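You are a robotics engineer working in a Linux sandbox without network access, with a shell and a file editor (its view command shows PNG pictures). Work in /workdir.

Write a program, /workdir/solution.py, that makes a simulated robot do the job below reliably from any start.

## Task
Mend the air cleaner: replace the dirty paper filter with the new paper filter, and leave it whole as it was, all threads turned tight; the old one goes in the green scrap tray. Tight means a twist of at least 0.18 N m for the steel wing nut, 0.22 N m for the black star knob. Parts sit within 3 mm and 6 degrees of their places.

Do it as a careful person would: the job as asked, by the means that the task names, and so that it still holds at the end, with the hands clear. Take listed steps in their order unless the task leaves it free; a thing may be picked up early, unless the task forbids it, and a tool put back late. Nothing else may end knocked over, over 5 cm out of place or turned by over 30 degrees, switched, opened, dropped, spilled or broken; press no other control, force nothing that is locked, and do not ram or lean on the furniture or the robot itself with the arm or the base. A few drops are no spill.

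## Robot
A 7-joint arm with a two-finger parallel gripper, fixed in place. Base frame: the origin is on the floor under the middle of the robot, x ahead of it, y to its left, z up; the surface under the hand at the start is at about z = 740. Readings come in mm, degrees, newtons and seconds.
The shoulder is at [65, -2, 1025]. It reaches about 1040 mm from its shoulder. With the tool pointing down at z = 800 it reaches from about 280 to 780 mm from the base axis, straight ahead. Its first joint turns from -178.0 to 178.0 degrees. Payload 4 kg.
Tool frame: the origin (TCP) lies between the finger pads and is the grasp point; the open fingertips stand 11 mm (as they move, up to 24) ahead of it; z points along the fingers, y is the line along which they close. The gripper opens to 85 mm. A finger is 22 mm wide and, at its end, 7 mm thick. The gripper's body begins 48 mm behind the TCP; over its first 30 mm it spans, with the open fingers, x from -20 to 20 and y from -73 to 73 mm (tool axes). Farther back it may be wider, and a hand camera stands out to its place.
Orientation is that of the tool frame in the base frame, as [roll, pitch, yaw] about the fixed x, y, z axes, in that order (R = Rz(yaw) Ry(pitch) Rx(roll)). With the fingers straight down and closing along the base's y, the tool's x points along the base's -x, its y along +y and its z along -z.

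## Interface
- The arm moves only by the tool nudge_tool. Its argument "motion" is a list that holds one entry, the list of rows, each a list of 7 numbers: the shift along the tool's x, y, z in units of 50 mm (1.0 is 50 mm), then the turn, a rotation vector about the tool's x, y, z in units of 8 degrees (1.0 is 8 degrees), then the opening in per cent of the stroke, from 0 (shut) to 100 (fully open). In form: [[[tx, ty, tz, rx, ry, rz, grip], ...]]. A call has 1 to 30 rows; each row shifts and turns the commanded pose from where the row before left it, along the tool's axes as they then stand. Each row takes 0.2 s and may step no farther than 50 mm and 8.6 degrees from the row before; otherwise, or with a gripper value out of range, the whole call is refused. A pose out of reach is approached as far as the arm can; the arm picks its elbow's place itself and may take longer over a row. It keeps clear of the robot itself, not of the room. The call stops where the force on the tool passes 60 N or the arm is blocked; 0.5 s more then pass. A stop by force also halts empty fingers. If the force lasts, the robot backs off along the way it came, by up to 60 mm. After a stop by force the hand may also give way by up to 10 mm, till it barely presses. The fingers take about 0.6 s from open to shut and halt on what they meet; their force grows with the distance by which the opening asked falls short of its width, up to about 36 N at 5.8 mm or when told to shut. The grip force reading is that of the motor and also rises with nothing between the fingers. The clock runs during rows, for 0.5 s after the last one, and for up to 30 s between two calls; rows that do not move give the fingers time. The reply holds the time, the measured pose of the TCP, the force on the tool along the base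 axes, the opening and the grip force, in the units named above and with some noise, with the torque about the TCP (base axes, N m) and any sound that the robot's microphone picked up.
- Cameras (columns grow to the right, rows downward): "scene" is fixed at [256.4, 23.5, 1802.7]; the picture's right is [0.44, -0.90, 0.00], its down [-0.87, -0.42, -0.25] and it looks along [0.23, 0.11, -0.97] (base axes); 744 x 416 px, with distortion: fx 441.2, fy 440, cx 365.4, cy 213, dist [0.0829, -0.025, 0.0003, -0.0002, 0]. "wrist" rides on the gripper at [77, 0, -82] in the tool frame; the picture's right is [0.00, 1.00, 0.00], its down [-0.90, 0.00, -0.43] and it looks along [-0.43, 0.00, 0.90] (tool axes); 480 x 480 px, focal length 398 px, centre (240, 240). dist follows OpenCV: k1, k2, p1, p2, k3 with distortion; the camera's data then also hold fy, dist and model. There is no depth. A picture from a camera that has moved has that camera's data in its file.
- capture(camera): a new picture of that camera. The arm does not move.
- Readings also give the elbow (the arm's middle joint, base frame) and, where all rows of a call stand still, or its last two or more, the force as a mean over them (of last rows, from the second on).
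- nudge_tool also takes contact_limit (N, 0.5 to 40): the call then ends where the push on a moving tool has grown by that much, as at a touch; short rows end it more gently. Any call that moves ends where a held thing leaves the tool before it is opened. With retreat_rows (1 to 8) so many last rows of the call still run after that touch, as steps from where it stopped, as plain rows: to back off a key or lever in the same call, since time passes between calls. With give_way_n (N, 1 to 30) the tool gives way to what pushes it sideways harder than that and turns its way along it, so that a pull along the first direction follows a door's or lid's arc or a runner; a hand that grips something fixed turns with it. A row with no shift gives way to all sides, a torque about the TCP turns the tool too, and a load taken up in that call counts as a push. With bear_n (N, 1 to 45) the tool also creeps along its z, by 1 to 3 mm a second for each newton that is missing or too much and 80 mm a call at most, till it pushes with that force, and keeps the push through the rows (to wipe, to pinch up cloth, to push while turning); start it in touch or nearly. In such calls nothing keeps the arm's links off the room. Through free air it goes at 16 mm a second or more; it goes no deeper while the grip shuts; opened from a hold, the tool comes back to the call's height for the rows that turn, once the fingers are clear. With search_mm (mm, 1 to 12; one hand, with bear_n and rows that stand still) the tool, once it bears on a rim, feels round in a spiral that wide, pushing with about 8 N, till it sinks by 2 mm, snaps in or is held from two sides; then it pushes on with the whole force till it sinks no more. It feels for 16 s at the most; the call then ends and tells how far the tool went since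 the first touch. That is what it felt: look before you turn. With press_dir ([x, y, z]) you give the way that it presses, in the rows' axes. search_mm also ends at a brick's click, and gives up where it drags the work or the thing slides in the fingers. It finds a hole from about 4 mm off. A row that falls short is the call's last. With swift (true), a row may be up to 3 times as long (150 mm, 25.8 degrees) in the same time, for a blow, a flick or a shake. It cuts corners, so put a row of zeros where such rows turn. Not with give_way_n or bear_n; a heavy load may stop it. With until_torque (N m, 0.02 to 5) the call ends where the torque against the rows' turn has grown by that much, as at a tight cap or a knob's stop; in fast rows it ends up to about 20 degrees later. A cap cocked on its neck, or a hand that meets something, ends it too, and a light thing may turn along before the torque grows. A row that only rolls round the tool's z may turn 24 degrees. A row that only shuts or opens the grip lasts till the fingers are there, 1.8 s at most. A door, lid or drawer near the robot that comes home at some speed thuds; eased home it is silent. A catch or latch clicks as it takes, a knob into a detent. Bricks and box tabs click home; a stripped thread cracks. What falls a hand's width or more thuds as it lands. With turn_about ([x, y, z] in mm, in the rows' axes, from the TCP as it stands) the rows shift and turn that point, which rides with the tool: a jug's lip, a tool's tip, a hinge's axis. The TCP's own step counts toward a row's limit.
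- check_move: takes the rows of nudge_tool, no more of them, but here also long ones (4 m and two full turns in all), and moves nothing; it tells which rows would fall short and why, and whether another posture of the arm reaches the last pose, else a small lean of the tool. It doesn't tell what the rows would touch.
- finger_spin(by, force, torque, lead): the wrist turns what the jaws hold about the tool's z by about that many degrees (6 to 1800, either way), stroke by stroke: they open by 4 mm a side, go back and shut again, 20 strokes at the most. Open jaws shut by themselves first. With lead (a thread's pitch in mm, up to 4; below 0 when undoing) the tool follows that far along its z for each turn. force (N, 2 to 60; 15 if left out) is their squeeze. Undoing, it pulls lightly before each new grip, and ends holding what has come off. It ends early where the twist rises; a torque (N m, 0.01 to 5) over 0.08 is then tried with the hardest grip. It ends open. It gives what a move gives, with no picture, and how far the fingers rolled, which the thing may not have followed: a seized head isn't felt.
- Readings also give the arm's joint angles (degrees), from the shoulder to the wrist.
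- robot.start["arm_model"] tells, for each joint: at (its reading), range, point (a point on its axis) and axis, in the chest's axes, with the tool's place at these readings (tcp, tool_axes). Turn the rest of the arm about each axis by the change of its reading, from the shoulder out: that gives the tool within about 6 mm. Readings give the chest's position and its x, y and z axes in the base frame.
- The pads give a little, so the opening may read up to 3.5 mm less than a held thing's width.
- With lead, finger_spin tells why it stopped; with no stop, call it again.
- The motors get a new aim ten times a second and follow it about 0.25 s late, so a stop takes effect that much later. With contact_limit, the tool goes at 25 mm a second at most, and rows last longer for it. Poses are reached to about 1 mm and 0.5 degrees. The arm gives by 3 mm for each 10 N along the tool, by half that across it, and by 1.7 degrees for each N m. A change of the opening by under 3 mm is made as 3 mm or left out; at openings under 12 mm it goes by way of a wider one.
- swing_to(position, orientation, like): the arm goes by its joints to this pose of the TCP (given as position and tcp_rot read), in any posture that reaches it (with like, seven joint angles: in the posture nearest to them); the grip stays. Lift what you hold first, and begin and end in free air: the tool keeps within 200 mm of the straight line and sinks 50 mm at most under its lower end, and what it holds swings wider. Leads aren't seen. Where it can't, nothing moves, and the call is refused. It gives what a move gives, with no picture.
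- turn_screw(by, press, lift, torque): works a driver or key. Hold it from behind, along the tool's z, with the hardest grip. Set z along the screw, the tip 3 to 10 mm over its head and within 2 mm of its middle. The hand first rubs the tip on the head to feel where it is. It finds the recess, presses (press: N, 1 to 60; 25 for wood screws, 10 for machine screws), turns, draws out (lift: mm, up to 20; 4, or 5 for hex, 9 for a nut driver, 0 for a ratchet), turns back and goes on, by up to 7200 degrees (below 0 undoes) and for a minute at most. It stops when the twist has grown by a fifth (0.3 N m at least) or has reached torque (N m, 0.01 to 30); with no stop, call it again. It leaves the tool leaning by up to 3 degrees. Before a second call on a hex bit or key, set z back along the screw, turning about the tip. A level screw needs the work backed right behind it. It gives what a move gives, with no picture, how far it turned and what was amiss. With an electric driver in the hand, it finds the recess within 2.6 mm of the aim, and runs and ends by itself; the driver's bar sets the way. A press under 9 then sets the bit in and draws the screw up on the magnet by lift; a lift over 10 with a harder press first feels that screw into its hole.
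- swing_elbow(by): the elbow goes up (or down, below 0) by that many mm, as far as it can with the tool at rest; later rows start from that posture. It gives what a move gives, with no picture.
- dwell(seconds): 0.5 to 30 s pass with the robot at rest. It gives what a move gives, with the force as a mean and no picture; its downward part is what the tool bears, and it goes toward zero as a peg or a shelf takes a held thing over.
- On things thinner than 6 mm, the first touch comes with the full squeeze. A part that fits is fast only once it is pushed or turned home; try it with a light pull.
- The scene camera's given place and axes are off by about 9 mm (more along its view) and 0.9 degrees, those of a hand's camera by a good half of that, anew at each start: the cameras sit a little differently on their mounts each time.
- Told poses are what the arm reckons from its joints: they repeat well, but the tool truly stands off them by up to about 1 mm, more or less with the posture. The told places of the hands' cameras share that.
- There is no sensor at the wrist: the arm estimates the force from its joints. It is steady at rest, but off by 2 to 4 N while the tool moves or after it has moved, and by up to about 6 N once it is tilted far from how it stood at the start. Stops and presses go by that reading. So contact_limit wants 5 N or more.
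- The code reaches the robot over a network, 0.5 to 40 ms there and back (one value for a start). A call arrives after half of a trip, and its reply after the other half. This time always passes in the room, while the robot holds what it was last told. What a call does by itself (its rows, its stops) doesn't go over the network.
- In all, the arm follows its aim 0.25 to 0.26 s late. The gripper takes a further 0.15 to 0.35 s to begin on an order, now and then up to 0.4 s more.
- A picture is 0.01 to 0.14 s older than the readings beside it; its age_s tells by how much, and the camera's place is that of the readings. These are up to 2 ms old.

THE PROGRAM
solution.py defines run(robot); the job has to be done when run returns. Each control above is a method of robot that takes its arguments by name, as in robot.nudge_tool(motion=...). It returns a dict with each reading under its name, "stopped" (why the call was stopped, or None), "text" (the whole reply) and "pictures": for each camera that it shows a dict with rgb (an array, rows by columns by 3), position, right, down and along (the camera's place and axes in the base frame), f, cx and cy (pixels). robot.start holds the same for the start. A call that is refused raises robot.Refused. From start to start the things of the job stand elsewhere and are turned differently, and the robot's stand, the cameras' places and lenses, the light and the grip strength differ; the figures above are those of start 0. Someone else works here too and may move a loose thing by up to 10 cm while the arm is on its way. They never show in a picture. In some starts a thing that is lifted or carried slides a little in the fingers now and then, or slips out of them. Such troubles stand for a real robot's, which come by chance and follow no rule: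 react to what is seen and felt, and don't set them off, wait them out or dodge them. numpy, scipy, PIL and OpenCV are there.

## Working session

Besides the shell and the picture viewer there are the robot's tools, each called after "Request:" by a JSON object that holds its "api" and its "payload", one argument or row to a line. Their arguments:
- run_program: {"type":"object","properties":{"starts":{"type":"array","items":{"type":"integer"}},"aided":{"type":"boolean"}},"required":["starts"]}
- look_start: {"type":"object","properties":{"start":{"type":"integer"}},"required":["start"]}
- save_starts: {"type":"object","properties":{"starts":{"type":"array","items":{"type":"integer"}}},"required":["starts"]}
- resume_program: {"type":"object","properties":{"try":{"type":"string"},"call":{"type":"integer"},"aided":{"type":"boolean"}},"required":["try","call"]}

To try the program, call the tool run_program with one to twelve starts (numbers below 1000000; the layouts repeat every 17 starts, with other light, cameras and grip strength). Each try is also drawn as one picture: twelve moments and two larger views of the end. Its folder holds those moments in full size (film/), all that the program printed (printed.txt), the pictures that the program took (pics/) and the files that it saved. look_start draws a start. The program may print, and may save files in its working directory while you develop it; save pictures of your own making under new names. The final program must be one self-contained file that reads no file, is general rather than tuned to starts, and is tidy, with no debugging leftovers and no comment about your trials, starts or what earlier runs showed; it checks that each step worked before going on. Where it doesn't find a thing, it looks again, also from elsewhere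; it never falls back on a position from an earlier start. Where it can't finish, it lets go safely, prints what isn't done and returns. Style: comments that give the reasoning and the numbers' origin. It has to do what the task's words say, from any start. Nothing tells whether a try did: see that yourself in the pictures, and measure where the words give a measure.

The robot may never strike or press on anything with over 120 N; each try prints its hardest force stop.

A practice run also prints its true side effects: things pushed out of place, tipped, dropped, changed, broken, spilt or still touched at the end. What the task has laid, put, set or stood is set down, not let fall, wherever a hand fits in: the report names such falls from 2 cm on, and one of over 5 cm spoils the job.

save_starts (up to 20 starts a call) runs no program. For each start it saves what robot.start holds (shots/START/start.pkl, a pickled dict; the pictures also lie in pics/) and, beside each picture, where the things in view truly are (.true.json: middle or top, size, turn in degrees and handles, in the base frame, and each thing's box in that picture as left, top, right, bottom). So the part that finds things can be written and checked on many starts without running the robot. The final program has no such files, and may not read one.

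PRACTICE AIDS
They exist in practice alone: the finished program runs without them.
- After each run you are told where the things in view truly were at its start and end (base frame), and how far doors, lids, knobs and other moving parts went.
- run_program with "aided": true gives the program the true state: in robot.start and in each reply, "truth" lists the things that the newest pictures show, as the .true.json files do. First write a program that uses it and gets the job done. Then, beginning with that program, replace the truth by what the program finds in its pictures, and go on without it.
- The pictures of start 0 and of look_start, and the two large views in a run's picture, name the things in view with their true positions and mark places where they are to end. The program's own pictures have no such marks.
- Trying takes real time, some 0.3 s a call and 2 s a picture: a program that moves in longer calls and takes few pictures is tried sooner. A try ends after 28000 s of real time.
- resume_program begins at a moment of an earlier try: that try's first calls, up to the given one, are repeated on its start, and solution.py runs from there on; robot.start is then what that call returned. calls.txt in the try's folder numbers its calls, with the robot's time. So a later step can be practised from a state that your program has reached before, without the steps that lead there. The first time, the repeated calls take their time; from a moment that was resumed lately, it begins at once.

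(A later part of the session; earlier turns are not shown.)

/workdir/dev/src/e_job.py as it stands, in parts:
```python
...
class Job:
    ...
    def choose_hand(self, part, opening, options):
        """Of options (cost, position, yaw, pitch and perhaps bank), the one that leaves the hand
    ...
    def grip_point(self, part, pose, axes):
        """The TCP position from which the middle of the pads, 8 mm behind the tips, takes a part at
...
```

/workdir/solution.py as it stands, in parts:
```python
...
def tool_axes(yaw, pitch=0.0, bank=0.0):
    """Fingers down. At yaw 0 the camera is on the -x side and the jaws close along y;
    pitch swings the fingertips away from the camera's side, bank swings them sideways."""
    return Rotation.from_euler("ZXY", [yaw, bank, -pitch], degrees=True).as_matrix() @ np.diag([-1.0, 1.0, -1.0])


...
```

```bash
cd /workdir && awk 'length>120 {print FILENAME": "FNR": "$0}' solution.py dev/src/*.py; cat dev/build.sh; grep -n "def fetch_out" -A60 dev/src/e_job.py
```

```text
solution.py: 1662:             (np.random.uniform(0, 15) + 0.2 * abs(pitch), self.grip_point(part, pose, tool_axes(yaw, pitch)), yaw, pitch)
dev/src/e_job.py: 687:             (np.random.uniform(0, 15) + 0.2 * abs(pitch), self.grip_point(part, pose, tool_axes(yaw, pitch)), yaw, pitch)
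dev/src/z_dev.py: 13: _TRUTH = dict(KNOB='knob', COVER='cover', NUT='wing nut', RETAINER='retainer', FOAM='foam', DIRTY='dirty', NEW='new paper', TRAY='green scrap')
dev/src/z_dev.py: 16:         if _TRUTH.get(name, '?') in t['name'] and 'centre' in t: return 'T %s z%s y%s t%s' % (t['centre'][:2], t['foot_top_z'][0], t['yaw'], t['tilt'])
dev/src/z_dev.py: 29: def _arg(a): return a.name if isinstance(a, Part) else _f(a) if isinstance(a, (np.ndarray, float)) and np.size(a) < 4 else '' if isinstance(a, (Pose, Picture, list, Shape, np.ndarray)) else a
dev/src/z_dev.py: 30: for _n in [n for n, v in vars(Job).items() if callable(v) and n not in ('__init__', 'look', 'travel_height', 'travel', 'held_pose', 'mend', 'lookout', 'let_go', 'grip_point', 'choose_hand', 'close_on', 'suspects', 'see_held', 'look_round', 'look_at', 'check_foam')]:
dev/src/z_dev.py: 32:           lambda s, r, *a, _n=_n, **k: _say('<', _n, r if isinstance(r, (bool, np.bool_)) else _f(r, 2)) if isinstance(r, (bool, np.bool_, tuple, float)) else None, True)
dev/src/z_dev.py: 35:     LOG['pics'].append({**{k: v for k, v in r.items() if k not in ('pictures', 'text')}, 'cam': {k: v for k, v in r['pictures']['wrist'].items() if k != 'rgb'},
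dev/src/z_dev.py: 37:                         'grasp': job.grasp and (_name(job.grasp.part.shape), job.grasp.offset.copy(), job.grasp.turn, job.grasp.level),
dev/src/z_dev.py: 47:         _say('#%d' % p.n, kind, nm, _f(r.foot), 'yaw %.1f' % (r.yaw % 360), 'dtool', _f(d, 2), 'dyaw %.1f' % (r.yaw - around.yaw), 'S %.2f' % r.score, _truth(p, nm))
dev/src/z_dev.py: 63:     _say('. %s y%.1f p%.0f%s' % (x['position'], arm.yaw, arm.pitch, ' b%d' % arm.angles[2] if arm.angles[2] else ''), 'e', _f(arm.tcp - arm.position), '%.1f' % e[2], 'F', x['contact_force'], 'Tz', x['wrist_torque'][2], 'w', x['gripper_width'], x['gripper_force'], 'j7 %.0f' % x['joint angles'][6], _heldtruth(arm),
dev/src/z_dev.py: 64:          'n%d' % len(poses), *[f'{a[:2]}={b}' for a, b in k.items()], ('STOP ' + x['stopped'][8:70]) if x['stopped'] else ('SHORT ' + x['text'].split('out of reach')[1][35:130]) if arm.hindrance else '', *snd)
dev/src/z_dev.py: 81:     _say('#%d triangulate' % pictures[0].n, _name(shape), 'at', _f(place), '->', _f(r.foot), 'mid', _f(r.to_base(shape.height / 2 * UP)), 'lean %.0f way %.0f S %.2f' % (r.lean, bearing(r.axes[:, 2]), r.score), '%.0fs' % (_time.time() - t), next(filter(None, (_truth(p, _name(shape)) for p in pictures)), ''))
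dev/src/z_dev.py: 90: _wrap(Arm, 'swing', after=lambda s, *a: _say('swung', s.reading['joint angles'], s.reading['clock'], _f(s.tcp - s.position), s.reading['stopped']))
dev/src/z_dev.py: 91: _wrap(Job, 'adjust', after=lambda s, *a, **k: _say('mount', _f(s.camera.mount, 2), 'stud', _f(s.bench.stud.foot, 2), '%.1f' % s.bench.stud.yaw, 'wood', _f(s.camera.wood, 2)))
dev/src/z_dev.py: 98:         if job: LOG.update(wood=job.camera.wood, mount=job.camera.mount, map=(job.bench.wood, job.bench.other), stud=job.bench.stud and job.bench.stud.foot)
#!/bin/bash
cd /workdir
cat dev/src/[a-e]_*.py > dev/final.py
if [ "$1" = final ]; then cp dev/final.py solution.py; else cat dev/final.py dev/src/z_dev.py > solution.py; fi
python -c "import ast;ast.parse(open('solution.py').read())" && wc -l dev/final.py
680:    def fetch_out(self, part, pose):
681-        """Take a part that is hemmed in by any grip that has room, and lay it on a free patch as it is.
682-        Chance decides between nearly equal grips, so that one that fails is not repeated. The hand
683-        goes in and out along its fingers, which can thus get under the cleaner's dish."""
684-        arm, cloud = self.arm, pose.to_base(part.shape.cloud)
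685-        yaws = [yaw for yaw in range(0, 360, 15) if np.ptp(cloud @ tool_axes(yaw)[:, 1]) < part.wide_opening - 8]
686-        position, yaw, pitch = self.choose_hand(part, part.wide_opening, [
687-            (np.random.uniform(0, 15) + 0.2 * abs(pitch), self.grip_point(part, pose, tool_axes(yaw, pitch)), yaw, pitch)
688-            for yaw, pitch in product(yaws, range(-65, self.PITCHES[1] + 1, 10))])
689-        outside = position - 70 * tool_axes(yaw, pitch)[:, 2]
690-        arm.grip(part.wide_opening)
691-        self.travel(outside, yaw, pitch)
692-        arm.sink(outside)
693-        arm.probe(position, stride=2.5)
694-        if not self.close_on(part, Pose(part.shape.support(pose), pose.yaw)):
695-            raise Mishap(f"the {part.name} could not be gripped where it lies")
696-        arm.probe(arm.position + 8 * UP, stride=2.0)     # clear of the plate's bolts
697-        arm.sink(outside, stride=2.5)
698-        self.park()
699-
700-    def recover(self, part):
701-        """Find a part again, and end with it upright on the stud or the bench."""
702-        bench, trail = self.bench, [self.arm.tcp]
703-        self.unload()
704-        if part is None:
705-            return
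706-        trail.append(self.arm.tcp)
707-        for known in (bench.loose, bench.stacked):
708-            if part in known:
709-                trail.append(known.pop(part).foot)
710-        pose = self.hunt(part, [place for i, place in enumerate(trail) if all(apart(place, p) > 40 for p in trail[:i])])
711-        height, support = pose.foot[2] - bench.height, part.shape.support(pose)
712-        # On the cleaner's plate the usual grips have no room, nor where they have failed before.
713-        hemmed_in = apart(support, bench.stud.foot) < 75 or apart(support, self.last_found) < 10
714-        self.last_found = support
715-        if pose.lean < 5 and apart(pose.foot, bench.stud.foot) < 3:
716-            bench.stack(part, pose)
717-        elif hemmed_in and support[2] < bench.height + 15 and not part.soft:
718-            self.fetch_out(part, pose)
719-        elif pose.lean < 8 and height < 10:
720-            bench.stand(part, Pose(pose.foot - (height if height < 2.5 else 0) * UP, pose.yaw))
721-        else:
722-            self.right(part, pose)
723-
724-    def mend(self):
725-        """Work through the steps; each is begun again after a mishap, up to twelve times."""
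726-        while self.steps:
727-            name, step, part = self.steps[0]
728-            for attempt in range(12):
729-                try:
730-                    if attempt:
731-                        self.recover(part)
732-                    step(part)
733-                    break
734-                except Mishap as mishap:
735-                    print(f"To {name} went wrong: {mishap}.")
736-            else:
737-                raise GiveUp("it went wrong too often")
738-            del self.steps[0]
739-        self.lookout(self.LOOKOUTS[0])
740-
```

```bash
cd /workdir && python - <<'E'
p='dev/src/e_job.py'
s=open(p).read()
old='''        position, yaw, pitch = self.choose_hand(part, part.wide_opening, [
            (np.random.uniform(0, 15) + 0.2 * abs(pitch), self.grip_point(part, pose, tool_axes(yaw, pitch)), yaw, pitch)
            for yaw, pitch in product(yaws, range(-65, self.PITCHES[1] + 1, 10))])
'''
new='''        position, yaw, pitch = self.choose_hand(part, part.wide_opening, [
            (np.random.uniform(0, 15) + 0.2 * abs(pitch),
             self.grip_point(part, pose, tool_axes(yaw, pitch)), yaw, pitch)
            for yaw, pitch in product(yaws, range(-65, self.PITCHES[1] + 1, 10))])
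'''
assert old in s
open(p,'w').write(s.replace(old,new))
E
dev/build.sh final; awk 'length>120' solution.py; sed -n 1,420p solution.py
```

```text
1726 dev/final.py
"""Replace the paper filter of the air cleaner.

The cleaner is a stack on one upright stud: paper filter, foam sleeve, retainer,
wing nut, cover, star knob. It is stripped from the top, each part being stood on a
free patch of the bench, and built up again around the new filter.

All places come from the wrist camera, by fitting the parts' outlines to the edges in
its pictures. The parts have only about 0.5 mm of play on the stud, so the camera's
mount is first calibrated on the cleaner itself, and each part is looked at again
before it is gripped, in the hand, and after it is let go. A part that is not where
it should be is searched for in every attitude and set upright, and its step begins again.

Units are mm, degrees, N and N m. Heights of parts count from the bench top. The sizes
of the parts and fingers were measured in calibrated pictures of the wrist camera.
"""
from contextlib import suppress
from dataclasses import dataclass
from functools import cached_property
from itertools import product

import cv2
import numpy as np
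from scipy.spatial.transform import Rotation

UP = np.array([0.0, 0.0, 1.0])
NO_LINES = np.zeros((0, 6))


# ---------------------------------------------------------------- geometry

def rotation(vector):
    """The matrix of a rotation vector given in degrees."""
    return Rotation.from_rotvec(vector, degrees=True).as_matrix()


def tool_axes(yaw, pitch=0.0, bank=0.0):
    """Fingers down. At yaw 0 the camera is on the -x side and the jaws close along y;
    pitch swings the fingertips away from the camera's side, bank swings them sideways."""
    return Rotation.from_euler("ZXY", [yaw, bank, -pitch], degrees=True).as_matrix() @ np.diag([-1.0, 1.0, -1.0])


def tool_angles(axes):
    """The reverse of tool_axes."""
    yaw, bank, nod = Rotation.from_matrix(axes * [-1, 1, -1]).as_euler("ZXY", degrees=True)
    return yaw, -nod, bank


def way_out(axes):
    """The steepest way up on which the open fingers clear what is between them."""
    return unit(UP - axes[2, 1] * axes[:, 1])


def bearing(vector):
    return float(np.degrees(np.arctan2(vector[1], vector[0])))


def polar(radius, degrees):
    angle = np.radians(degrees)
    return np.stack([radius * np.cos(angle), radius * np.sin(angle)], -1)


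def nearest(angle, period, to):
    """The one of angle + k * period that lies nearest to `to`."""
    return angle + period * round((to - angle) / period)


def unit(vectors):
    return vectors / np.maximum(np.linalg.norm(vectors, axis=-1, keepdims=True), 1e-9)


def apart(a, b):
    """Horizontal distance."""
    return float(np.hypot(a[0] - b[0], a[1] - b[1]))


def best(poses):
    return max(poses, key=lambda pose: pose.score)


def grid(reach, step):
    """Horizontal offsets that fill a square."""
    ticks = step * np.arange(-round(reach / step), round(reach / step) + 1)
    x, y = np.meshgrid(ticks, ticks)
    return np.c_[x.ravel(), y.ravel(), np.zeros(x.size)]


def fingertip(opening):
    """How far the fingertips stand ahead of the TCP; they swing forward as they shut."""
    return float(np.interp(opening, [17, 30, 42, 55, 68, 85], [24.1, 23.6, 22.3, 20.2, 16.7, 10.9]))


# ---------------------------------------------------------------- shapes

def trace(corners, spacing=3.0):
    """Points along a polyline, each with its direction: rows of six numbers."""
    rows = []
    for a, b in zip(np.array(corners, float), np.array(corners, float)[1:]):
        count = max(1, round(np.linalg.norm(b - a) / spacing))
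        rows += [[*(a + (b - a) * (i + 0.5) / count), *unit(b - a)] for i in range(count)]
    return np.array(rows)


def ring(radius, height):
    angles = np.linspace(0, 360, int(np.clip(2 * radius, 16, 56)), endpoint=False)
    return np.c_[polar(radius, angles), 0 * angles + height, polar(1, angles + 90), 0 * angles]


class Shape:
    """A body of revolution about z, with its origin in the middle of its foot.

    profile: (radius, height) from the foot upward; rings: the circles that show as edges;
    skin: circles on the surface that has the given colour; under: the radii of further rings
    that show only from below; period: the turn after which it looks the same (0 if round).
    """
    period = 0

    def __init__(self, profile, rings, colour=None, skin=(), under=()):
        self.profile = np.array(profile, float)
        self.lines = np.vstack([NO_LINES, *(ring(*circle) for circle in rings)])
        self.under = np.vstack([NO_LINES, *(ring(radius, 0) for radius in under)])
        self.colour = colour
        self.skin = np.vstack([NO_LINES, *(ring(*circle)[::3] for circle in skin)])[:, :3]
        self.radius, self.height = self.profile.max(0)

    @cached_property
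    def cloud(self):
        return np.vstack([self.lines, *(ring(*circle) for circle in self.profile)])[:, :3]

    def support(self, pose):
        """The point under the middle of the posed shape, level with its lowest point."""
        return np.array([*pose.to_base(self.height / 2 * UP)[:2], pose.to_base(self.cloud)[:, 2].min()])

    def contains(self, points):
        radius = np.interp(points[..., 2], self.profile[:, 1], self.profile[:, 0], 0, 0)
        return np.hypot(points[..., 0], points[..., 1]) < radius - 0.3

    def seen(self, points, eye):
        """Which points the body itself does not hide."""
        steps = np.arange(1.0, 1.5 * self.height + 10, 1.5)
        rays = points[:, None] + unit(eye - points)[:, None] * steps[:, None]
        return ~self.contains(rays).any(1)

    def outline(self, eye):
        """The edges that depend on the eye: the two sides of each tall upright wall."""
        rows = [NO_LINES]
        off_axis = np.hypot(eye[0], eye[1])
        for (r, low), (r_above, high) in zip(self.profile, self.profile[1:]):
            if r == r_above and high - low > 30 and off_axis > r + 5:
                for side in (-1, 1):
                    x, y = polar(r, bearing(eye) + side * np.degrees(np.arccos(r / off_axis)))
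                    rows.append(trace([(x, y, low + 3), (x, y, high - 3)], 5))
        return np.vstack(rows)

    def edges(self, eye):
        rows = np.vstack([self.lines, self.outline(eye), self.under if eye[2] < 0 else NO_LINES])
        return rows[self.seen(rows[:, :3], eye)]


class Knob(Shape):
    """Six lobes, one of them along x, from 6.3 to 19.3 mm above the foot of a round hub."""
    period = 60
    HUB = 9.2

    def __init__(self):
        super().__init__([(self.HUB, 0), (self.HUB, 6.2), (17, 6.3), (17, 19.3), (12, 20)], [],
                         "grey", [(4, 20), (10, 20), (11, 6)])

    @staticmethod
    def star(degrees):
        angle = np.radians(6 * degrees)
        return 15.1 + 2.26 * np.cos(angle) - 0.17 * np.cos(2 * angle) - 0.1 * np.cos(3 * angle)

    def contains(self, points):
        x, y, z = np.moveaxis(points, -1, 0)
        radius = np.where(z > 6.6, self.star(np.degrees(np.arctan2(y, x))), self.HUB)
        return (np.hypot(x, y) < radius - 0.3) & (z > 0.3) & (z < 19.0)

    def outline(self, eye):
        """Black on black shows no edge, so only the silhouette counts: those stretches of the
        two rims at which either the wall or the face is turned to the eye, but not both,
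        the lines along which the wall turns away, and the hub's end."""
        angles = np.arange(0.0, 360.0, 4.0)
        rim = polar(self.star(angles), angles)
        along = unit(polar(self.star(angles + 0.1), angles + 0.1) - rim)
        facing = ((eye[:2] - rim) * along[:, ::-1] * [1, -1]).sum(1) > 0
        rims = [np.c_[rim, 0 * angles + z, along, 0 * angles][facing != face_shows]
                for z, face_shows in ((6.3, eye[2] < 6.3), (19.3, eye[2] > 19.3))]
        spacing = 1.0 / max(np.hypot(*unit(eye)[:2]), 0.1)      # as dense in the picture as the rims
        walls = [trace([(*point, 7.5), (*point, 18)], spacing) for point in rim[facing != np.roll(facing, 1)]]
        rows = np.vstack([*rims, *walls, ring(self.HUB, 0)])
        behind = rows[:, None, :3] - unit(eye - rows[:, :3])[:, None] * np.arange(1.0, 30.0)[:, None]
        return rows[~self.contains(behind).any(1)]


class WingNut(Shape):
    """A conical hub with two wings, 2.8 mm thick, along x."""
    period = 180
    WING = np.array([(7.4, 10.0), (9.4, 14.6), (13.5, 16.1), (17.3, 15.1), (18.4, 12.0)])

    def __init__(self):
        super().__init__([(8.4, 0), (7.35, 9.3)], [(8.4, 0), (7.35, 9.3), (4.15, 9.3)], under=[4.15])
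        self.radius, self.height = self.WING.max(0)
        crests = [trace([(end * x, side, z) for x, z in self.WING], 1.5)
                  for end in (-1, 1) for side in (-1.4, 1.4)]
        tips = [trace([(end * 18.4, -1.4, 12), (end * 18.4, 1.4, 12)], 1.4) for end in (-1, 1)]
        self.lines = np.vstack([self.lines, *crests, *tips])

    def contains(self, points):
        x, y, z = np.moveaxis(points, -1, 0)
        crest = np.interp(abs(x), self.WING[:, 0], self.WING[:, 1], 0, 0)
        return super().contains(points) | ((abs(y) < 1.2) & (z < crest - 0.3) & (z > abs(x) - 9.5))


class Cleaner(Shape):
    """The assembled cleaner: its dish and cover on a plate that is 6 mm thick."""
    period = 180
    PLATE = (39.6, 61.4)        # half its sides

    def __init__(self):
        super().__init__(
            [(20, 0), (21, 45.9), (40, 46), (40, 56), (36.2, 56.1), (36.2, 131.5), (33.15, 137.85),
             (21.2, 140.8), (21.2, 152.4), (19.7, 154), (15, 154.1), (17, 174)],
            [(40, 46), (33.15, 137.85), (19.7, 154)], "red", [(28, 139.5), (35, 135), (36.2, 122)])

    def outline(self, eye):
        """Of a side of the plate that faces the eye, the lower edge is the outline."""
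        corners = np.array([(1, 1), (-1, 1), (-1, -1), (1, -1), (1, 1)]) * self.PLATE
        rows = [super().outline(eye)]
        for a, b in zip(corners, corners[1:]):
            z = 0 if (eye[:2] - (a + b) / 2) @ (a + b) > 0 else 6
            rows.append(trace([(*a, z), (*b, z)], 6))
        return np.vstack(rows)


class Tray(Shape):
    """An open box whose rim is 127 x 117 mm, 35 mm up."""
    period = 180

    def __init__(self):
        super().__init__([(82, 0), (82, 35)], [(82, 35)], "green", [(20, 4), (38, 4), (54, 30)])
        sides = [[(-52, 58.5 * s, 34), (52, 58.5 * s, 34)] for s in (-1, 1)]
        sides += [[(63.5 * s, -47, 34), (63.5 * s, 47, 34)] for s in (-1, 1)]
        self.lines = np.vstack([trace(side, 6) for side in sides])

    def contains(self, points):
        return np.zeros(points.shape[:-1], bool)

    def outline(self, eye):
        return NO_LINES


def paper_filter(colour):
    return Shape([(29.1, 0), (29.1, 3.9), (21, 4), (21.1, 51.8), (22.2, 51.9), (22.2, 54.5), (20.75, 56)],
                 [(29.1, 3.9), (22.2, 51.9), (20.75, 56), (4.5, 56)],
                 colour, [(10, 56), (17, 56), (26, 4), (20, 0)], under=[29.1, 4.5])


# ---------------------------------------------------------------- pictures

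@dataclass
class Pose:
    """Where a shape stands: the middle of its foot, its turn about its own axis, and the
    tilt of that axis as a rotation vector. `score` is the share of its edges that showed."""
    foot: np.ndarray
    yaw: float = 0.0
    tilt: tuple = (0.0, 0.0, 0.0)
    score: float = 0.0

    @classmethod
    def of(cls, foot, axes):
        tilt = np.array([*polar(bearing((axes[2, 2], np.hypot(*axes[:2, 2]))), bearing(axes[:, 2]) + 90), 0])
        return cls(foot, bearing(rotation(tilt).T @ axes[:, 0]), tilt)

    @cached_property
    def axes(self):
        return rotation(self.tilt) @ rotation([0, 0, self.yaw])

    @property
    def lean(self):
        return float(np.linalg.norm(self.tilt))

    def to_base(self, points):
        return points @ self.axes.T + self.foot

    def to_own(self, points):
        return (points - self.foot) @ self.axes


class Camera:
    """What is learnt about the wrist camera during a run."""

    def __init__(self):
        self.mount = np.zeros(6)    # its true shift and turn from the told place, in its own axes
        self.margin = 7.0           # how well the fingers' place in the picture is known
        self.wood = None            # the bench's chroma, against which the colour cast is taken out


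class Picture:
    def __init__(self, reading, camera):
        data = reading["pictures"]["wrist"]
        self.camera = camera
        self.rgb = np.asarray(data["rgb"], np.float32)
        self.smooth = cv2.GaussianBlur(self.rgb, (0, 0), 0.8)
        self.size = np.array(self.rgb.shape[1::-1])
        self.focal, self.centre = data["f"], np.array([data["cx"], data["cy"]]) - 0.5
        self.told_eye = np.array(data["position"], float)
        self.told_axes = np.array([data["right"], data["down"], data["along"]], float).T
        self.tcp = np.array(reading["position"], float)
        self.tool = Rotation.from_euler("xyz", reading["tcp_rot"], degrees=True).as_matrix()
        self.opening = reading["gripper_width"]
        self.covered = self.finger_mask()

    @property
    def eye(self):
        return self.told_eye + self.told_axes @ self.camera.mount[:3]

    def project(self, points):
        local = (points - self.eye) @ (self.told_axes @ rotation(self.camera.mount[3:]))
        return local[..., :2] / np.maximum(local[..., 2:], 1.0) * self.focal + self.centre

    def hull(self, points):
        mask = np.zeros(self.rgb.shape[:2], np.uint8)
        pixels = np.clip(self.project(points), -5000, 5000).astype(np.int32)
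        return cv2.fillConvexPoly(mask, cv2.convexHull(pixels), 1) > 0

    def finger_mask(self):
        """Each finger as two boxes, pad and links; the picture's border counts as covered too."""
        mask = np.ones(self.rgb.shape[:2], bool)
        mask[3:-3, 3:-3] = False
        half, tip, m = self.opening / 2, fingertip(self.opening), self.camera.margin
        boxes = [((-11 - m, 11 + m), (half - m, half + 14 + m), (tip + m, tip - 40)),
                 ((-18 - m, 18 + m), (half + 5 - m, 80), (tip - 24 + m, -45))]
        for side in (-1, 1):
            for xs, ys, zs in boxes:
                corners = np.array([(x, side * y, z) for x in xs for y in ys for z in zs])
                mask |= self.hull(corners @ self.tool.T + self.tcp)
        return mask

    def hide(self, shape, pose):
        """Count a held part as covered, with room for it to have slid."""
        cloud = pose.to_base(1.1 * shape.cloud)
        self.covered |= self.hull(np.vstack([cloud, cloud - 10 * UP]))

    def index(self, pixels):
        """Rows and columns of the pixels; what lies outside lands on the covered border."""
        whole = np.clip(np.rint(pixels), 0, self.size - 1).astype(int)
        return whole[..., 1], whole[..., 0]

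    @cached_property
    def chroma(self):
        """log(red / green) and log(blue / green), which a shadow leaves nearly unchanged."""
        logs = np.log(cv2.GaussianBlur(self.rgb, (0, 0), 1.5) + 4)
        return logs[..., ::2] - logs[..., 1:2]

    @cached_property
    def colours(self):
        """Against the wood, red parts read about (0.8, 0), the dirty filter (0.05, 0.15), the foam (0, -1),
        the tray (-0.5, -0.05) and anything grey (-0.2, 0.18); the limits lie about half way."""
        red, blue = np.moveaxis(self.chroma - self.camera.wood, -1, 0)
        green = (red < -0.28) & (red + blue < -0.25)
        return {"red": red > 0.25,
                "dull": red < 0.25,
                "yellow": (blue < -0.35) & (abs(red) < 0.25),
                "green": green,
                "grey": (blue - red > 0.16) & (blue < 0.45) & ~green,
                "wood": (abs(blue - red) < 0.2) & (abs(blue + red) < 0.14)}

    @cached_property
    def gradient(self):
        return [cv2.Sobel(self.smooth, cv2.CV_32F, *order) / 8 for order in ((1, 0), (0, 1))]

    @cached_property
    def grain(self):
        """The slope that counts as an edge: well over the median, which is noise and wood grain."""
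        return max(2.5, 2.5 * float(np.median(np.linalg.norm(self.gradient[0][::4, ::4], axis=2))))

    @cached_property
    def edge_maps(self):
        """For eight directions of the normal: how clear an edge lies within two pixels."""
        dx, dy = self.gradient
        xx, xy, yy = (dx * dx).sum(2), (dx * dy).sum(2), (dy * dy).sum(2)
        slopes = [np.sqrt(np.maximum(c * c * xx + 2 * c * s * xy + s * s * yy, 0))
                  for c, s in polar(1, np.arange(8) * 22.5).astype(np.float32)]
        maps = []
        for k in range(8):
            excess = np.maximum(slopes[k] - 1.5 * slopes[k - 4] - self.grain / 2, 0)
            clear = cv2.dilate(excess / (excess + 2 * self.grain), np.ones((3, 3), np.uint8))
            maps.append(np.where(self.covered, 0.2, cv2.GaussianBlur(clear, (0, 0), 0.8)))
        return np.array(maps, np.float32)

    def drawn(self, shape, pose):
        """The shape's visible edge points, their pixels and their normals in the picture."""
        rows = shape.edges(pose.to_own(self.eye))
        pixels = self.project(pose.to_base(rows[:, :3]))
        along = unit(self.project(pose.to_base(rows[:, :3] + 0.1 * rows[:, 3:])) - pixels)
        return rows[:, :3], pixels, along[:, ::-1] * [-1, 1]

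    def match(self, shape, pose, reach):
        """For each edge point, the best edge within `reach` pixels along its normal:
        points, edge pixels, normals, weights (0 where there is none)."""
        points, pixels, normals = self.drawn(shape, pose)
        free = ~self.covered[self.index(pixels)]
        points, pixels, normals = points[free], pixels[free], normals[free]
        if not len(points):
            return points, pixels, normals, np.zeros(0)
        steps = np.arange(-reach - 0.5, reach + 0.6, 0.5)
        probes = (pixels[:, None] + normals[:, None] * steps[:, None]).astype(np.float32)
        dx, dy = (cv2.remap(g, probes, None, cv2.INTER_CUBIC) for g in self.gradient)
        nx, ny = normals.T[:, :, None, None]
        across = np.linalg.norm(dx * nx + dy * ny, axis=2)
        along = np.linalg.norm(dx * ny - dy * nx, axis=2)[:, 1:-1]
        before, slope, after = across[:, :-2], across[:, 1:-1], across[:, 2:]
        peak = (slope >= before) & (slope > after) & (slope > self.grain) & (slope > 1.4 * along)
        strength = peak * slope / (slope + 3 * self.grain)
        chosen = np.arange(len(points)), np.argmax(strength * np.exp(-0.5 * (steps[1:-1] / reach) ** 2), 1)
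        bend = np.minimum(before - 2 * slope + after, -1e-6)[chosen]
        shift = steps[1:-1][chosen[1]] + peak[chosen] * 0.25 * (before - after)[chosen] / bend
        return points, pixels + normals * shift[:, None], normals, strength[chosen]

    def score(self, shape, pose):
```

Request:
{"api": "run_program", "payload": {
  "starts": [57,58,59,60,61,62,63,64,65,66,67,68]
}}

```text
start 57: the program ran to its end; ended at 1255 s after 715 calls; force stops 0; side effects: none; picture: runs/034_start57/film.png
truly, at the start (base frame, mm): new paper filter middle [682.0, 404.0, 768.0], turned -65.0 degrees; red filter cover middle [600.0, 210.0, 842.0], turned -90.0 degrees; black star knob middle [600.0, 210.0, 904.0], turned -90.0 degrees; scrap top [509.0, 1.0, 744.0], turned -78.0 degrees; green scrap tray middle [509.0, 1.0, 757.0], turned -78.0 degrees
truly, at the end (base frame, mm): red filter cover middle [600.0, 210.0, 842.0], turned -90.0 degrees; black star knob middle [600.0, 210.0, 904.0], turned 41.0 degrees; dirty paper filter middle [509.0, 2.0, 772.0], turned -110.0 degrees; scrap top [509.0, 1.0, 744.0], turned -78.0 degrees; green scrap tray middle [509.0, 1.0, 757.0], turned -78.0 degrees
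The air cleaner is mended.

start 58: the program ran to its end; ended at 1443 s after 798 calls; force stops 0; side effects: none; picture: runs/034_start58/film.png
truly, at the start (base frame, mm): new paper filter middle [377.0, 141.0, 768.0], turned 67.0 degrees; red filter cover middle [550.0, 110.0, 842.0], turned -90.0 degrees; black star knob middle [550.0, 110.0, 904.0], turned -90.0 degrees; scrap top [460.0, -127.0, 744.0], turned -116.0 degrees
truly, at the end (base frame, mm): red filter cover middle [550.0, 109.0, 842.0], turned -91.0 degrees; black star knob middle [550.0, 110.0, 904.0], turned 34.0 degrees; dirty paper filter middle [458.0, -125.0, 772.0], turned -121.0 degrees; scrap top [460.0, -127.0, 744.0], turned -116.0 degrees; air cleaner leaflet middle [826.0, 48.0, 873.0], turned -73.0 degrees
To fit the cover went wrong: it slipped from the fingers.
To fit the cover went wrong: it slipped from the fingers.
The air cleaner is mended.

start 59: the program ran to its end; ended at 1437 s after 866 calls; force stops 0; side effects: none; picture: runs/034_start59/film.png
truly, at the start (base frame, mm): new paper filter middle [419.0, 166.0, 768.0], turned 119.0 degrees; red filter cover middle [550.0, 110.0, 842.0], turned -90.0 degrees; black star knob middle [550.0, 110.0, 904.0], turned -90.0 degrees; scrap top [476.0, -75.0, 744.0], turned -57.0 degrees
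truly, at the end (base frame, mm): red filter cover middle [550.0, 111.0, 842.0], turned -88.0 degrees; black star knob middle [550.0, 110.0, 904.0], turned -83.0 degrees; dirty paper filter middle [476.0, -73.0, 772.0], turned -113.0 degrees; air cleaner leaflet middle [854.0, 84.0, 873.0], turned -71.0 degrees; green scrap tray middle [476.0, -75.0, 757.0], turned -57.0 degrees
To fit the new filter went wrong: it slipped from the fingers.
To fit the new filter went wrong: the new filter is stuck on the stud.
The air cleaner is mended.

start 60: the program ran to its end; ended at 1238 s after 725 calls; force stops 0; side effects: none; picture: runs/034_start60/film.png
truly, at the start (base frame, mm): new paper filter middle [494.0, 152.0, 768.0], turned 42.0 degrees; red filter cover middle [600.0, 110.0, 842.0], turned -90.0 degrees; black star knob middle [600.0, 110.0, 904.0], turned -90.0 degrees; scrap top [573.0, -100.0, 744.0], turned -126.0 degrees; yellow fuse middle [569.0, -407.0, 762.0], turned -90.0 degrees; green scrap tray middle [573.0, -100.0, 757.0], turned -126.0 degrees
truly, at the end (base frame, mm): red filter cover middle [601.0, 110.0, 842.0], turned -90.0 degrees; black star knob middle [600.0, 110.0, 904.0], turned 24.0 degrees; dirty paper filter middle [572.0, -98.0, 772.0], turned -113.0 degrees; scrap top [573.0, -100.0, 744.0], turned -126.0 degrees; air cleaner leaflet middle [867.0, 201.0, 873.0], turned -111.0 degrees; green scrap tray middle [573.0, -100.0, 757.0], turned -126.0 degrees
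The air cleaner is mended.

start 61: the program ran to its end; ended at 1425 s after 798 calls; force stops 0; side effects: none; picture: runs/034_start61/film.png
truly, at the start (base frame, mm): new paper filter middle [793.0, 211.0, 768.0], turned 3.0 degrees; red filter cover middle [650.0, 210.0, 842.0], turned -90.0 degrees; black star knob middle [650.0, 210.0, 904.0], turned -90.0 degrees; scrap top [723.0, 41.0, 744.0], turned -96.0 degrees
truly, at the end (base frame, mm): red filter cover middle [650.0, 210.0, 842.0], turned -89.0 degrees; black star knob middle [650.0, 210.0, 904.0], turned 44.0 degrees; dirty paper filter middle [723.0, 42.0, 772.0], turned -102.0 degrees; green scrap tray middle [723.0, 41.0, 757.0], turned -96.0 degrees
To take off the foam sleeve went wrong: it slipped from the fingers.
To take off the foam sleeve went wrong: it slipped from the fingers.
The air cleaner is mended.

start 62: the program ran to its end; ended at 1389 s after 791 calls; force stops 0; side effects: none; picture: runs/034_start62/film.png
truly, at the start (base frame, mm): new paper filter middle [490.0, 168.0, 768.0], turned -141.0 degrees; red filter cover middle [650.0, 160.0, 842.0], turned -90.0 degrees; black star knob middle [650.0, 160.0, 904.0], turned -90.0 degrees; scrap top [565.0, -101.0, 744.0], turned -57.0 degrees; green scrap tray middle [565.0, -101.0, 757.0], turned -57.0 degrees
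truly, at the end (base frame, mm): red filter cover middle [650.0, 161.0, 842.0], turned -89.0 degrees; black star knob middle [650.0, 160.0, 904.0], turned -19.0 degrees; dirty paper filter middle [565.0, -98.0, 772.0], turned -119.0 degrees; scrap top [565.0, -101.0, 744.0], turned -57.0 degrees; green scrap tray middle [565.0, -101.0, 757.0], turned -57.0 degrees
The air cleaner is mended.

start 63: the program ran to its end; ended at 1295 s after 726 calls; force stops 0; side effects: none; picture: runs/034_start63/film.png
truly, at the start (base frame, mm): new paper filter middle [516.0, 384.0, 768.0], turned -41.0 degrees; red filter cover middle [550.0, 210.0, 842.0], turned -90.0 degrees; black star knob middle [550.0, 210.0, 904.0], turned -90.0 degrees; scrap top [482.0, -91.0, 744.0], turned -115.0 degrees
truly, at the end (base frame, mm): red filter cover middle [550.0, 210.0, 842.0], turned -90.0 degrees; black star knob middle [550.0, 210.0, 904.0], turned 51.0 degrees; dirty paper filter middle [480.0, -90.0, 772.0], turned -125.0 degrees; air cleaner leaflet middle [807.0, 103.0, 873.0], turned -98.0 degrees
The air cleaner is mended.

start 64: the program ran to its end; ended at 1252 s after 719 calls; force stops 0; side effects: none; picture: runs/034_start64/film.png
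truly, at the start (base frame, mm): new paper filter middle [475.0, 248.0, 768.0], turned 72.0 degrees; red filter cover middle [550.0, 110.0, 842.0], turned -90.0 degrees; black star knob middle [550.0, 110.0, 904.0], turned -90.0 degrees; scrap top [555.0, -81.0, 744.0], turned -80.0 degrees
truly, at the end (base frame, mm): red filter cover middle [551.0, 110.0, 842.0], turned -90.0 degrees; black star knob middle [550.0, 110.0, 904.0], turned 23.0 degrees; dirty paper filter middle [557.0, -79.0, 772.0], turned -112.0 degrees; green scrap tray middle [555.0, -81.0, 757.0], turned -80.0 degrees
The air cleaner is mended.

start 65: the program ran to its end; ended at 1247 s after 721 calls; force stops 0; side effects: none; picture: runs/034_start65/film.png
truly, at the start (base frame, mm): new paper filter middle [521.0, 342.0, 768.0], turned -122.0 degrees; red filter cover middle [550.0, 210.0, 842.0], turned -90.0 degrees; black star knob middle [550.0, 210.0, 904.0], turned -90.0 degrees; scrap top [578.0, -118.0, 744.0], turned -80.0 degrees; green scrap tray middle [578.0, -118.0, 757.0], turned -80.0 degrees
truly, at the end (base frame, mm): red filter cover middle [550.0, 211.0, 842.0], turned -90.0 degrees; black star knob middle [550.0, 210.0, 904.0], turned 36.0 degrees; dirty paper filter middle [579.0, -115.0, 772.0], turned -125.0 degrees; scrap top [578.0, -118.0, 744.0], turned -80.0 degrees; air cleaner leaflet middle [776.0, 254.0, 873.0], turned -74.0 degrees
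The air cleaner is mended.

start 66: the program ran to its end; ended at 1520 s after 851 calls; force stops 0; side effects: none; picture: runs/034_start66/film.png
truly, at the start (base frame, mm): new paper filter middle [448.0, 150.0, 768.0], turned 39.0 degrees; red filter cover middle [600.0, 110.0, 842.0], turned -90.0 degrees; black star knob middle [600.0, 110.0, 904.0], turned -90.0 degrees; scrap top [567.0, -201.0, 744.0], turned -100.0 degrees
truly, at the end (base frame, mm): red filter cover middle [600.0, 111.0, 842.0], turned -90.0 degrees; black star knob middle [600.0, 110.0, 904.0], turned 35.0 degrees; dirty paper filter middle [569.0, -200.0, 772.0], turned -124.0 degrees; air cleaner leaflet middle [872.0, 85.0, 873.0], turned -107.0 degrees
To fit the wing nut went wrong: something was in the hand's way.
To fit the wing nut went wrong: something was in the hand's way.
The air cleaner is mended.

start 67: the program ran to its end; ended at 1291 s after 717 calls; force stops 0; side effects: none; picture: runs/034_start67/film.png
truly, at the start (base frame, mm): new paper filter middle [535.0, 309.0, 768.0], turned 57.0 degrees; red filter cover middle [650.0, 110.0, 842.0], turned -90.0 degrees; black star knob middle [650.0, 110.0, 904.0], turned -90.0 degrees; scrap top [687.0, -207.0, 744.0], turned -110.0 degrees
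truly, at the end (base frame, mm): red filter cover middle [650.0, 110.0, 842.0], turned -90.0 degrees; black star knob middle [650.0, 110.0, 904.0], turned 32.0 degrees; dirty paper filter middle [687.0, -205.0, 772.0], turned -123.0 degrees
The air cleaner is mended.

start 68: the program ran to its end; ended at 1250 s after 705 calls; force stops 0; side effects: none; picture: runs/034_start68/film.png
truly, at the start (base frame, mm): new paper filter middle [392.0, 158.0, 768.0], turned 170.0 degrees; red filter cover middle [550.0, 210.0, 842.0], turned -90.0 degrees; black star knob middle [550.0, 210.0, 904.0], turned -90.0 degrees; scrap top [435.0, -13.0, 744.0], turned -80.0 degrees; green scrap tray middle [435.0, -13.0, 757.0], turned -80.0 degrees
truly, at the end (base frame, mm): red filter cover middle [550.0, 210.0, 842.0], turned -90.0 degrees; black star knob middle [550.0, 210.0, 904.0], turned 51.0 degrees; dirty paper filter middle [435.0, -11.0, 772.0], turned -115.0 degrees; scrap top [435.0, -13.0, 744.0], turned -80.0 degrees; air cleaner leaflet middle [857.0, 192.0, 873.0], turned -89.0 degrees; green scrap tray middle [435.0, -13.0, 757.0], turned -80.0 degrees
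The air cleaner is mended.
```

```bash
cd /workdir && cmp solution.py dev/final.py && ls runs/034_start57 && for s in $(seq 57 68); do echo "== $s"; cat runs/034_start$s/printed.txt; done; echo; head -5 runs/034_start57/calls.txt; tail -30 runs/034_start57/calls.txt | cut -c1-260
```

```text
calls.txt
film
film.png
pics
printed.txt
solution.py
== 57
The air cleaner is mended.
== 58
To fit the cover went wrong: it slipped from the fingers.
To fit the cover went wrong: it slipped from the fingers.
The air cleaner is mended.
== 59
To fit the new filter went wrong: it slipped from the fingers.
To fit the new filter went wrong: the new filter is stuck on the stud.
The air cleaner is mended.
== 60
The air cleaner is mended.
== 61
To take off the foam sleeve went wrong: it slipped from the fingers.
To take off the foam sleeve went wrong: it slipped from the fingers.
The air cleaner is mended.
== 62
The air cleaner is mended.
== 63
The air cleaner is mended.
== 64
The air cleaner is mended.
== 65
The air cleaner is mended.
== 66
To fit the wing nut went wrong: something was in the hand's way.
To fit the wing nut went wrong: something was in the hand's way.
The air cleaner is mended.
== 67
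The air cleaner is mended.
== 68
The air cleaner is mended.

1 1.2 s nudge_tool
2 9.2 s swing_to
3 10.7 s nudge_tool
4 10.7 s capture
5 13.8 s nudge_tool
686 1209.6 s nudge_tool
687 1210.7 s nudge_tool
688 1215.3 s nudge_tool
689 1215.3 s capture
690 1216.5 s nudge_tool
691 1226.2 s nudge_tool
692 1228.8 s nudge_tool
693 1229.7 s nudge_tool
694 1234.0 s nudge_tool
695 1234.0 s capture
696 1234.9 s nudge_tool
697 1236.2 s nudge_tool
698 1241.6 s nudge_tool
699 1242.3 s nudge_tool
700 1243.0 s nudge_tool
701 1243.8 s nudge_tool
702 1244.5 s nudge_tool
703 1245.2 s nudge_tool
704 1245.9 s nudge_tool
705 1247.1 s nudge_tool
706 1248.0 s nudge_tool
707 1248.7 s nudge_tool
708 1248.8 s capture
709 1249.6 s nudge_tool
710 1250.7 s swing_to
711 1252.4 s nudge_tool
712 1252.5 s capture
713 1252.6 s capture
714 1255.1 s nudge_tool
715 1255.1 s capture
```

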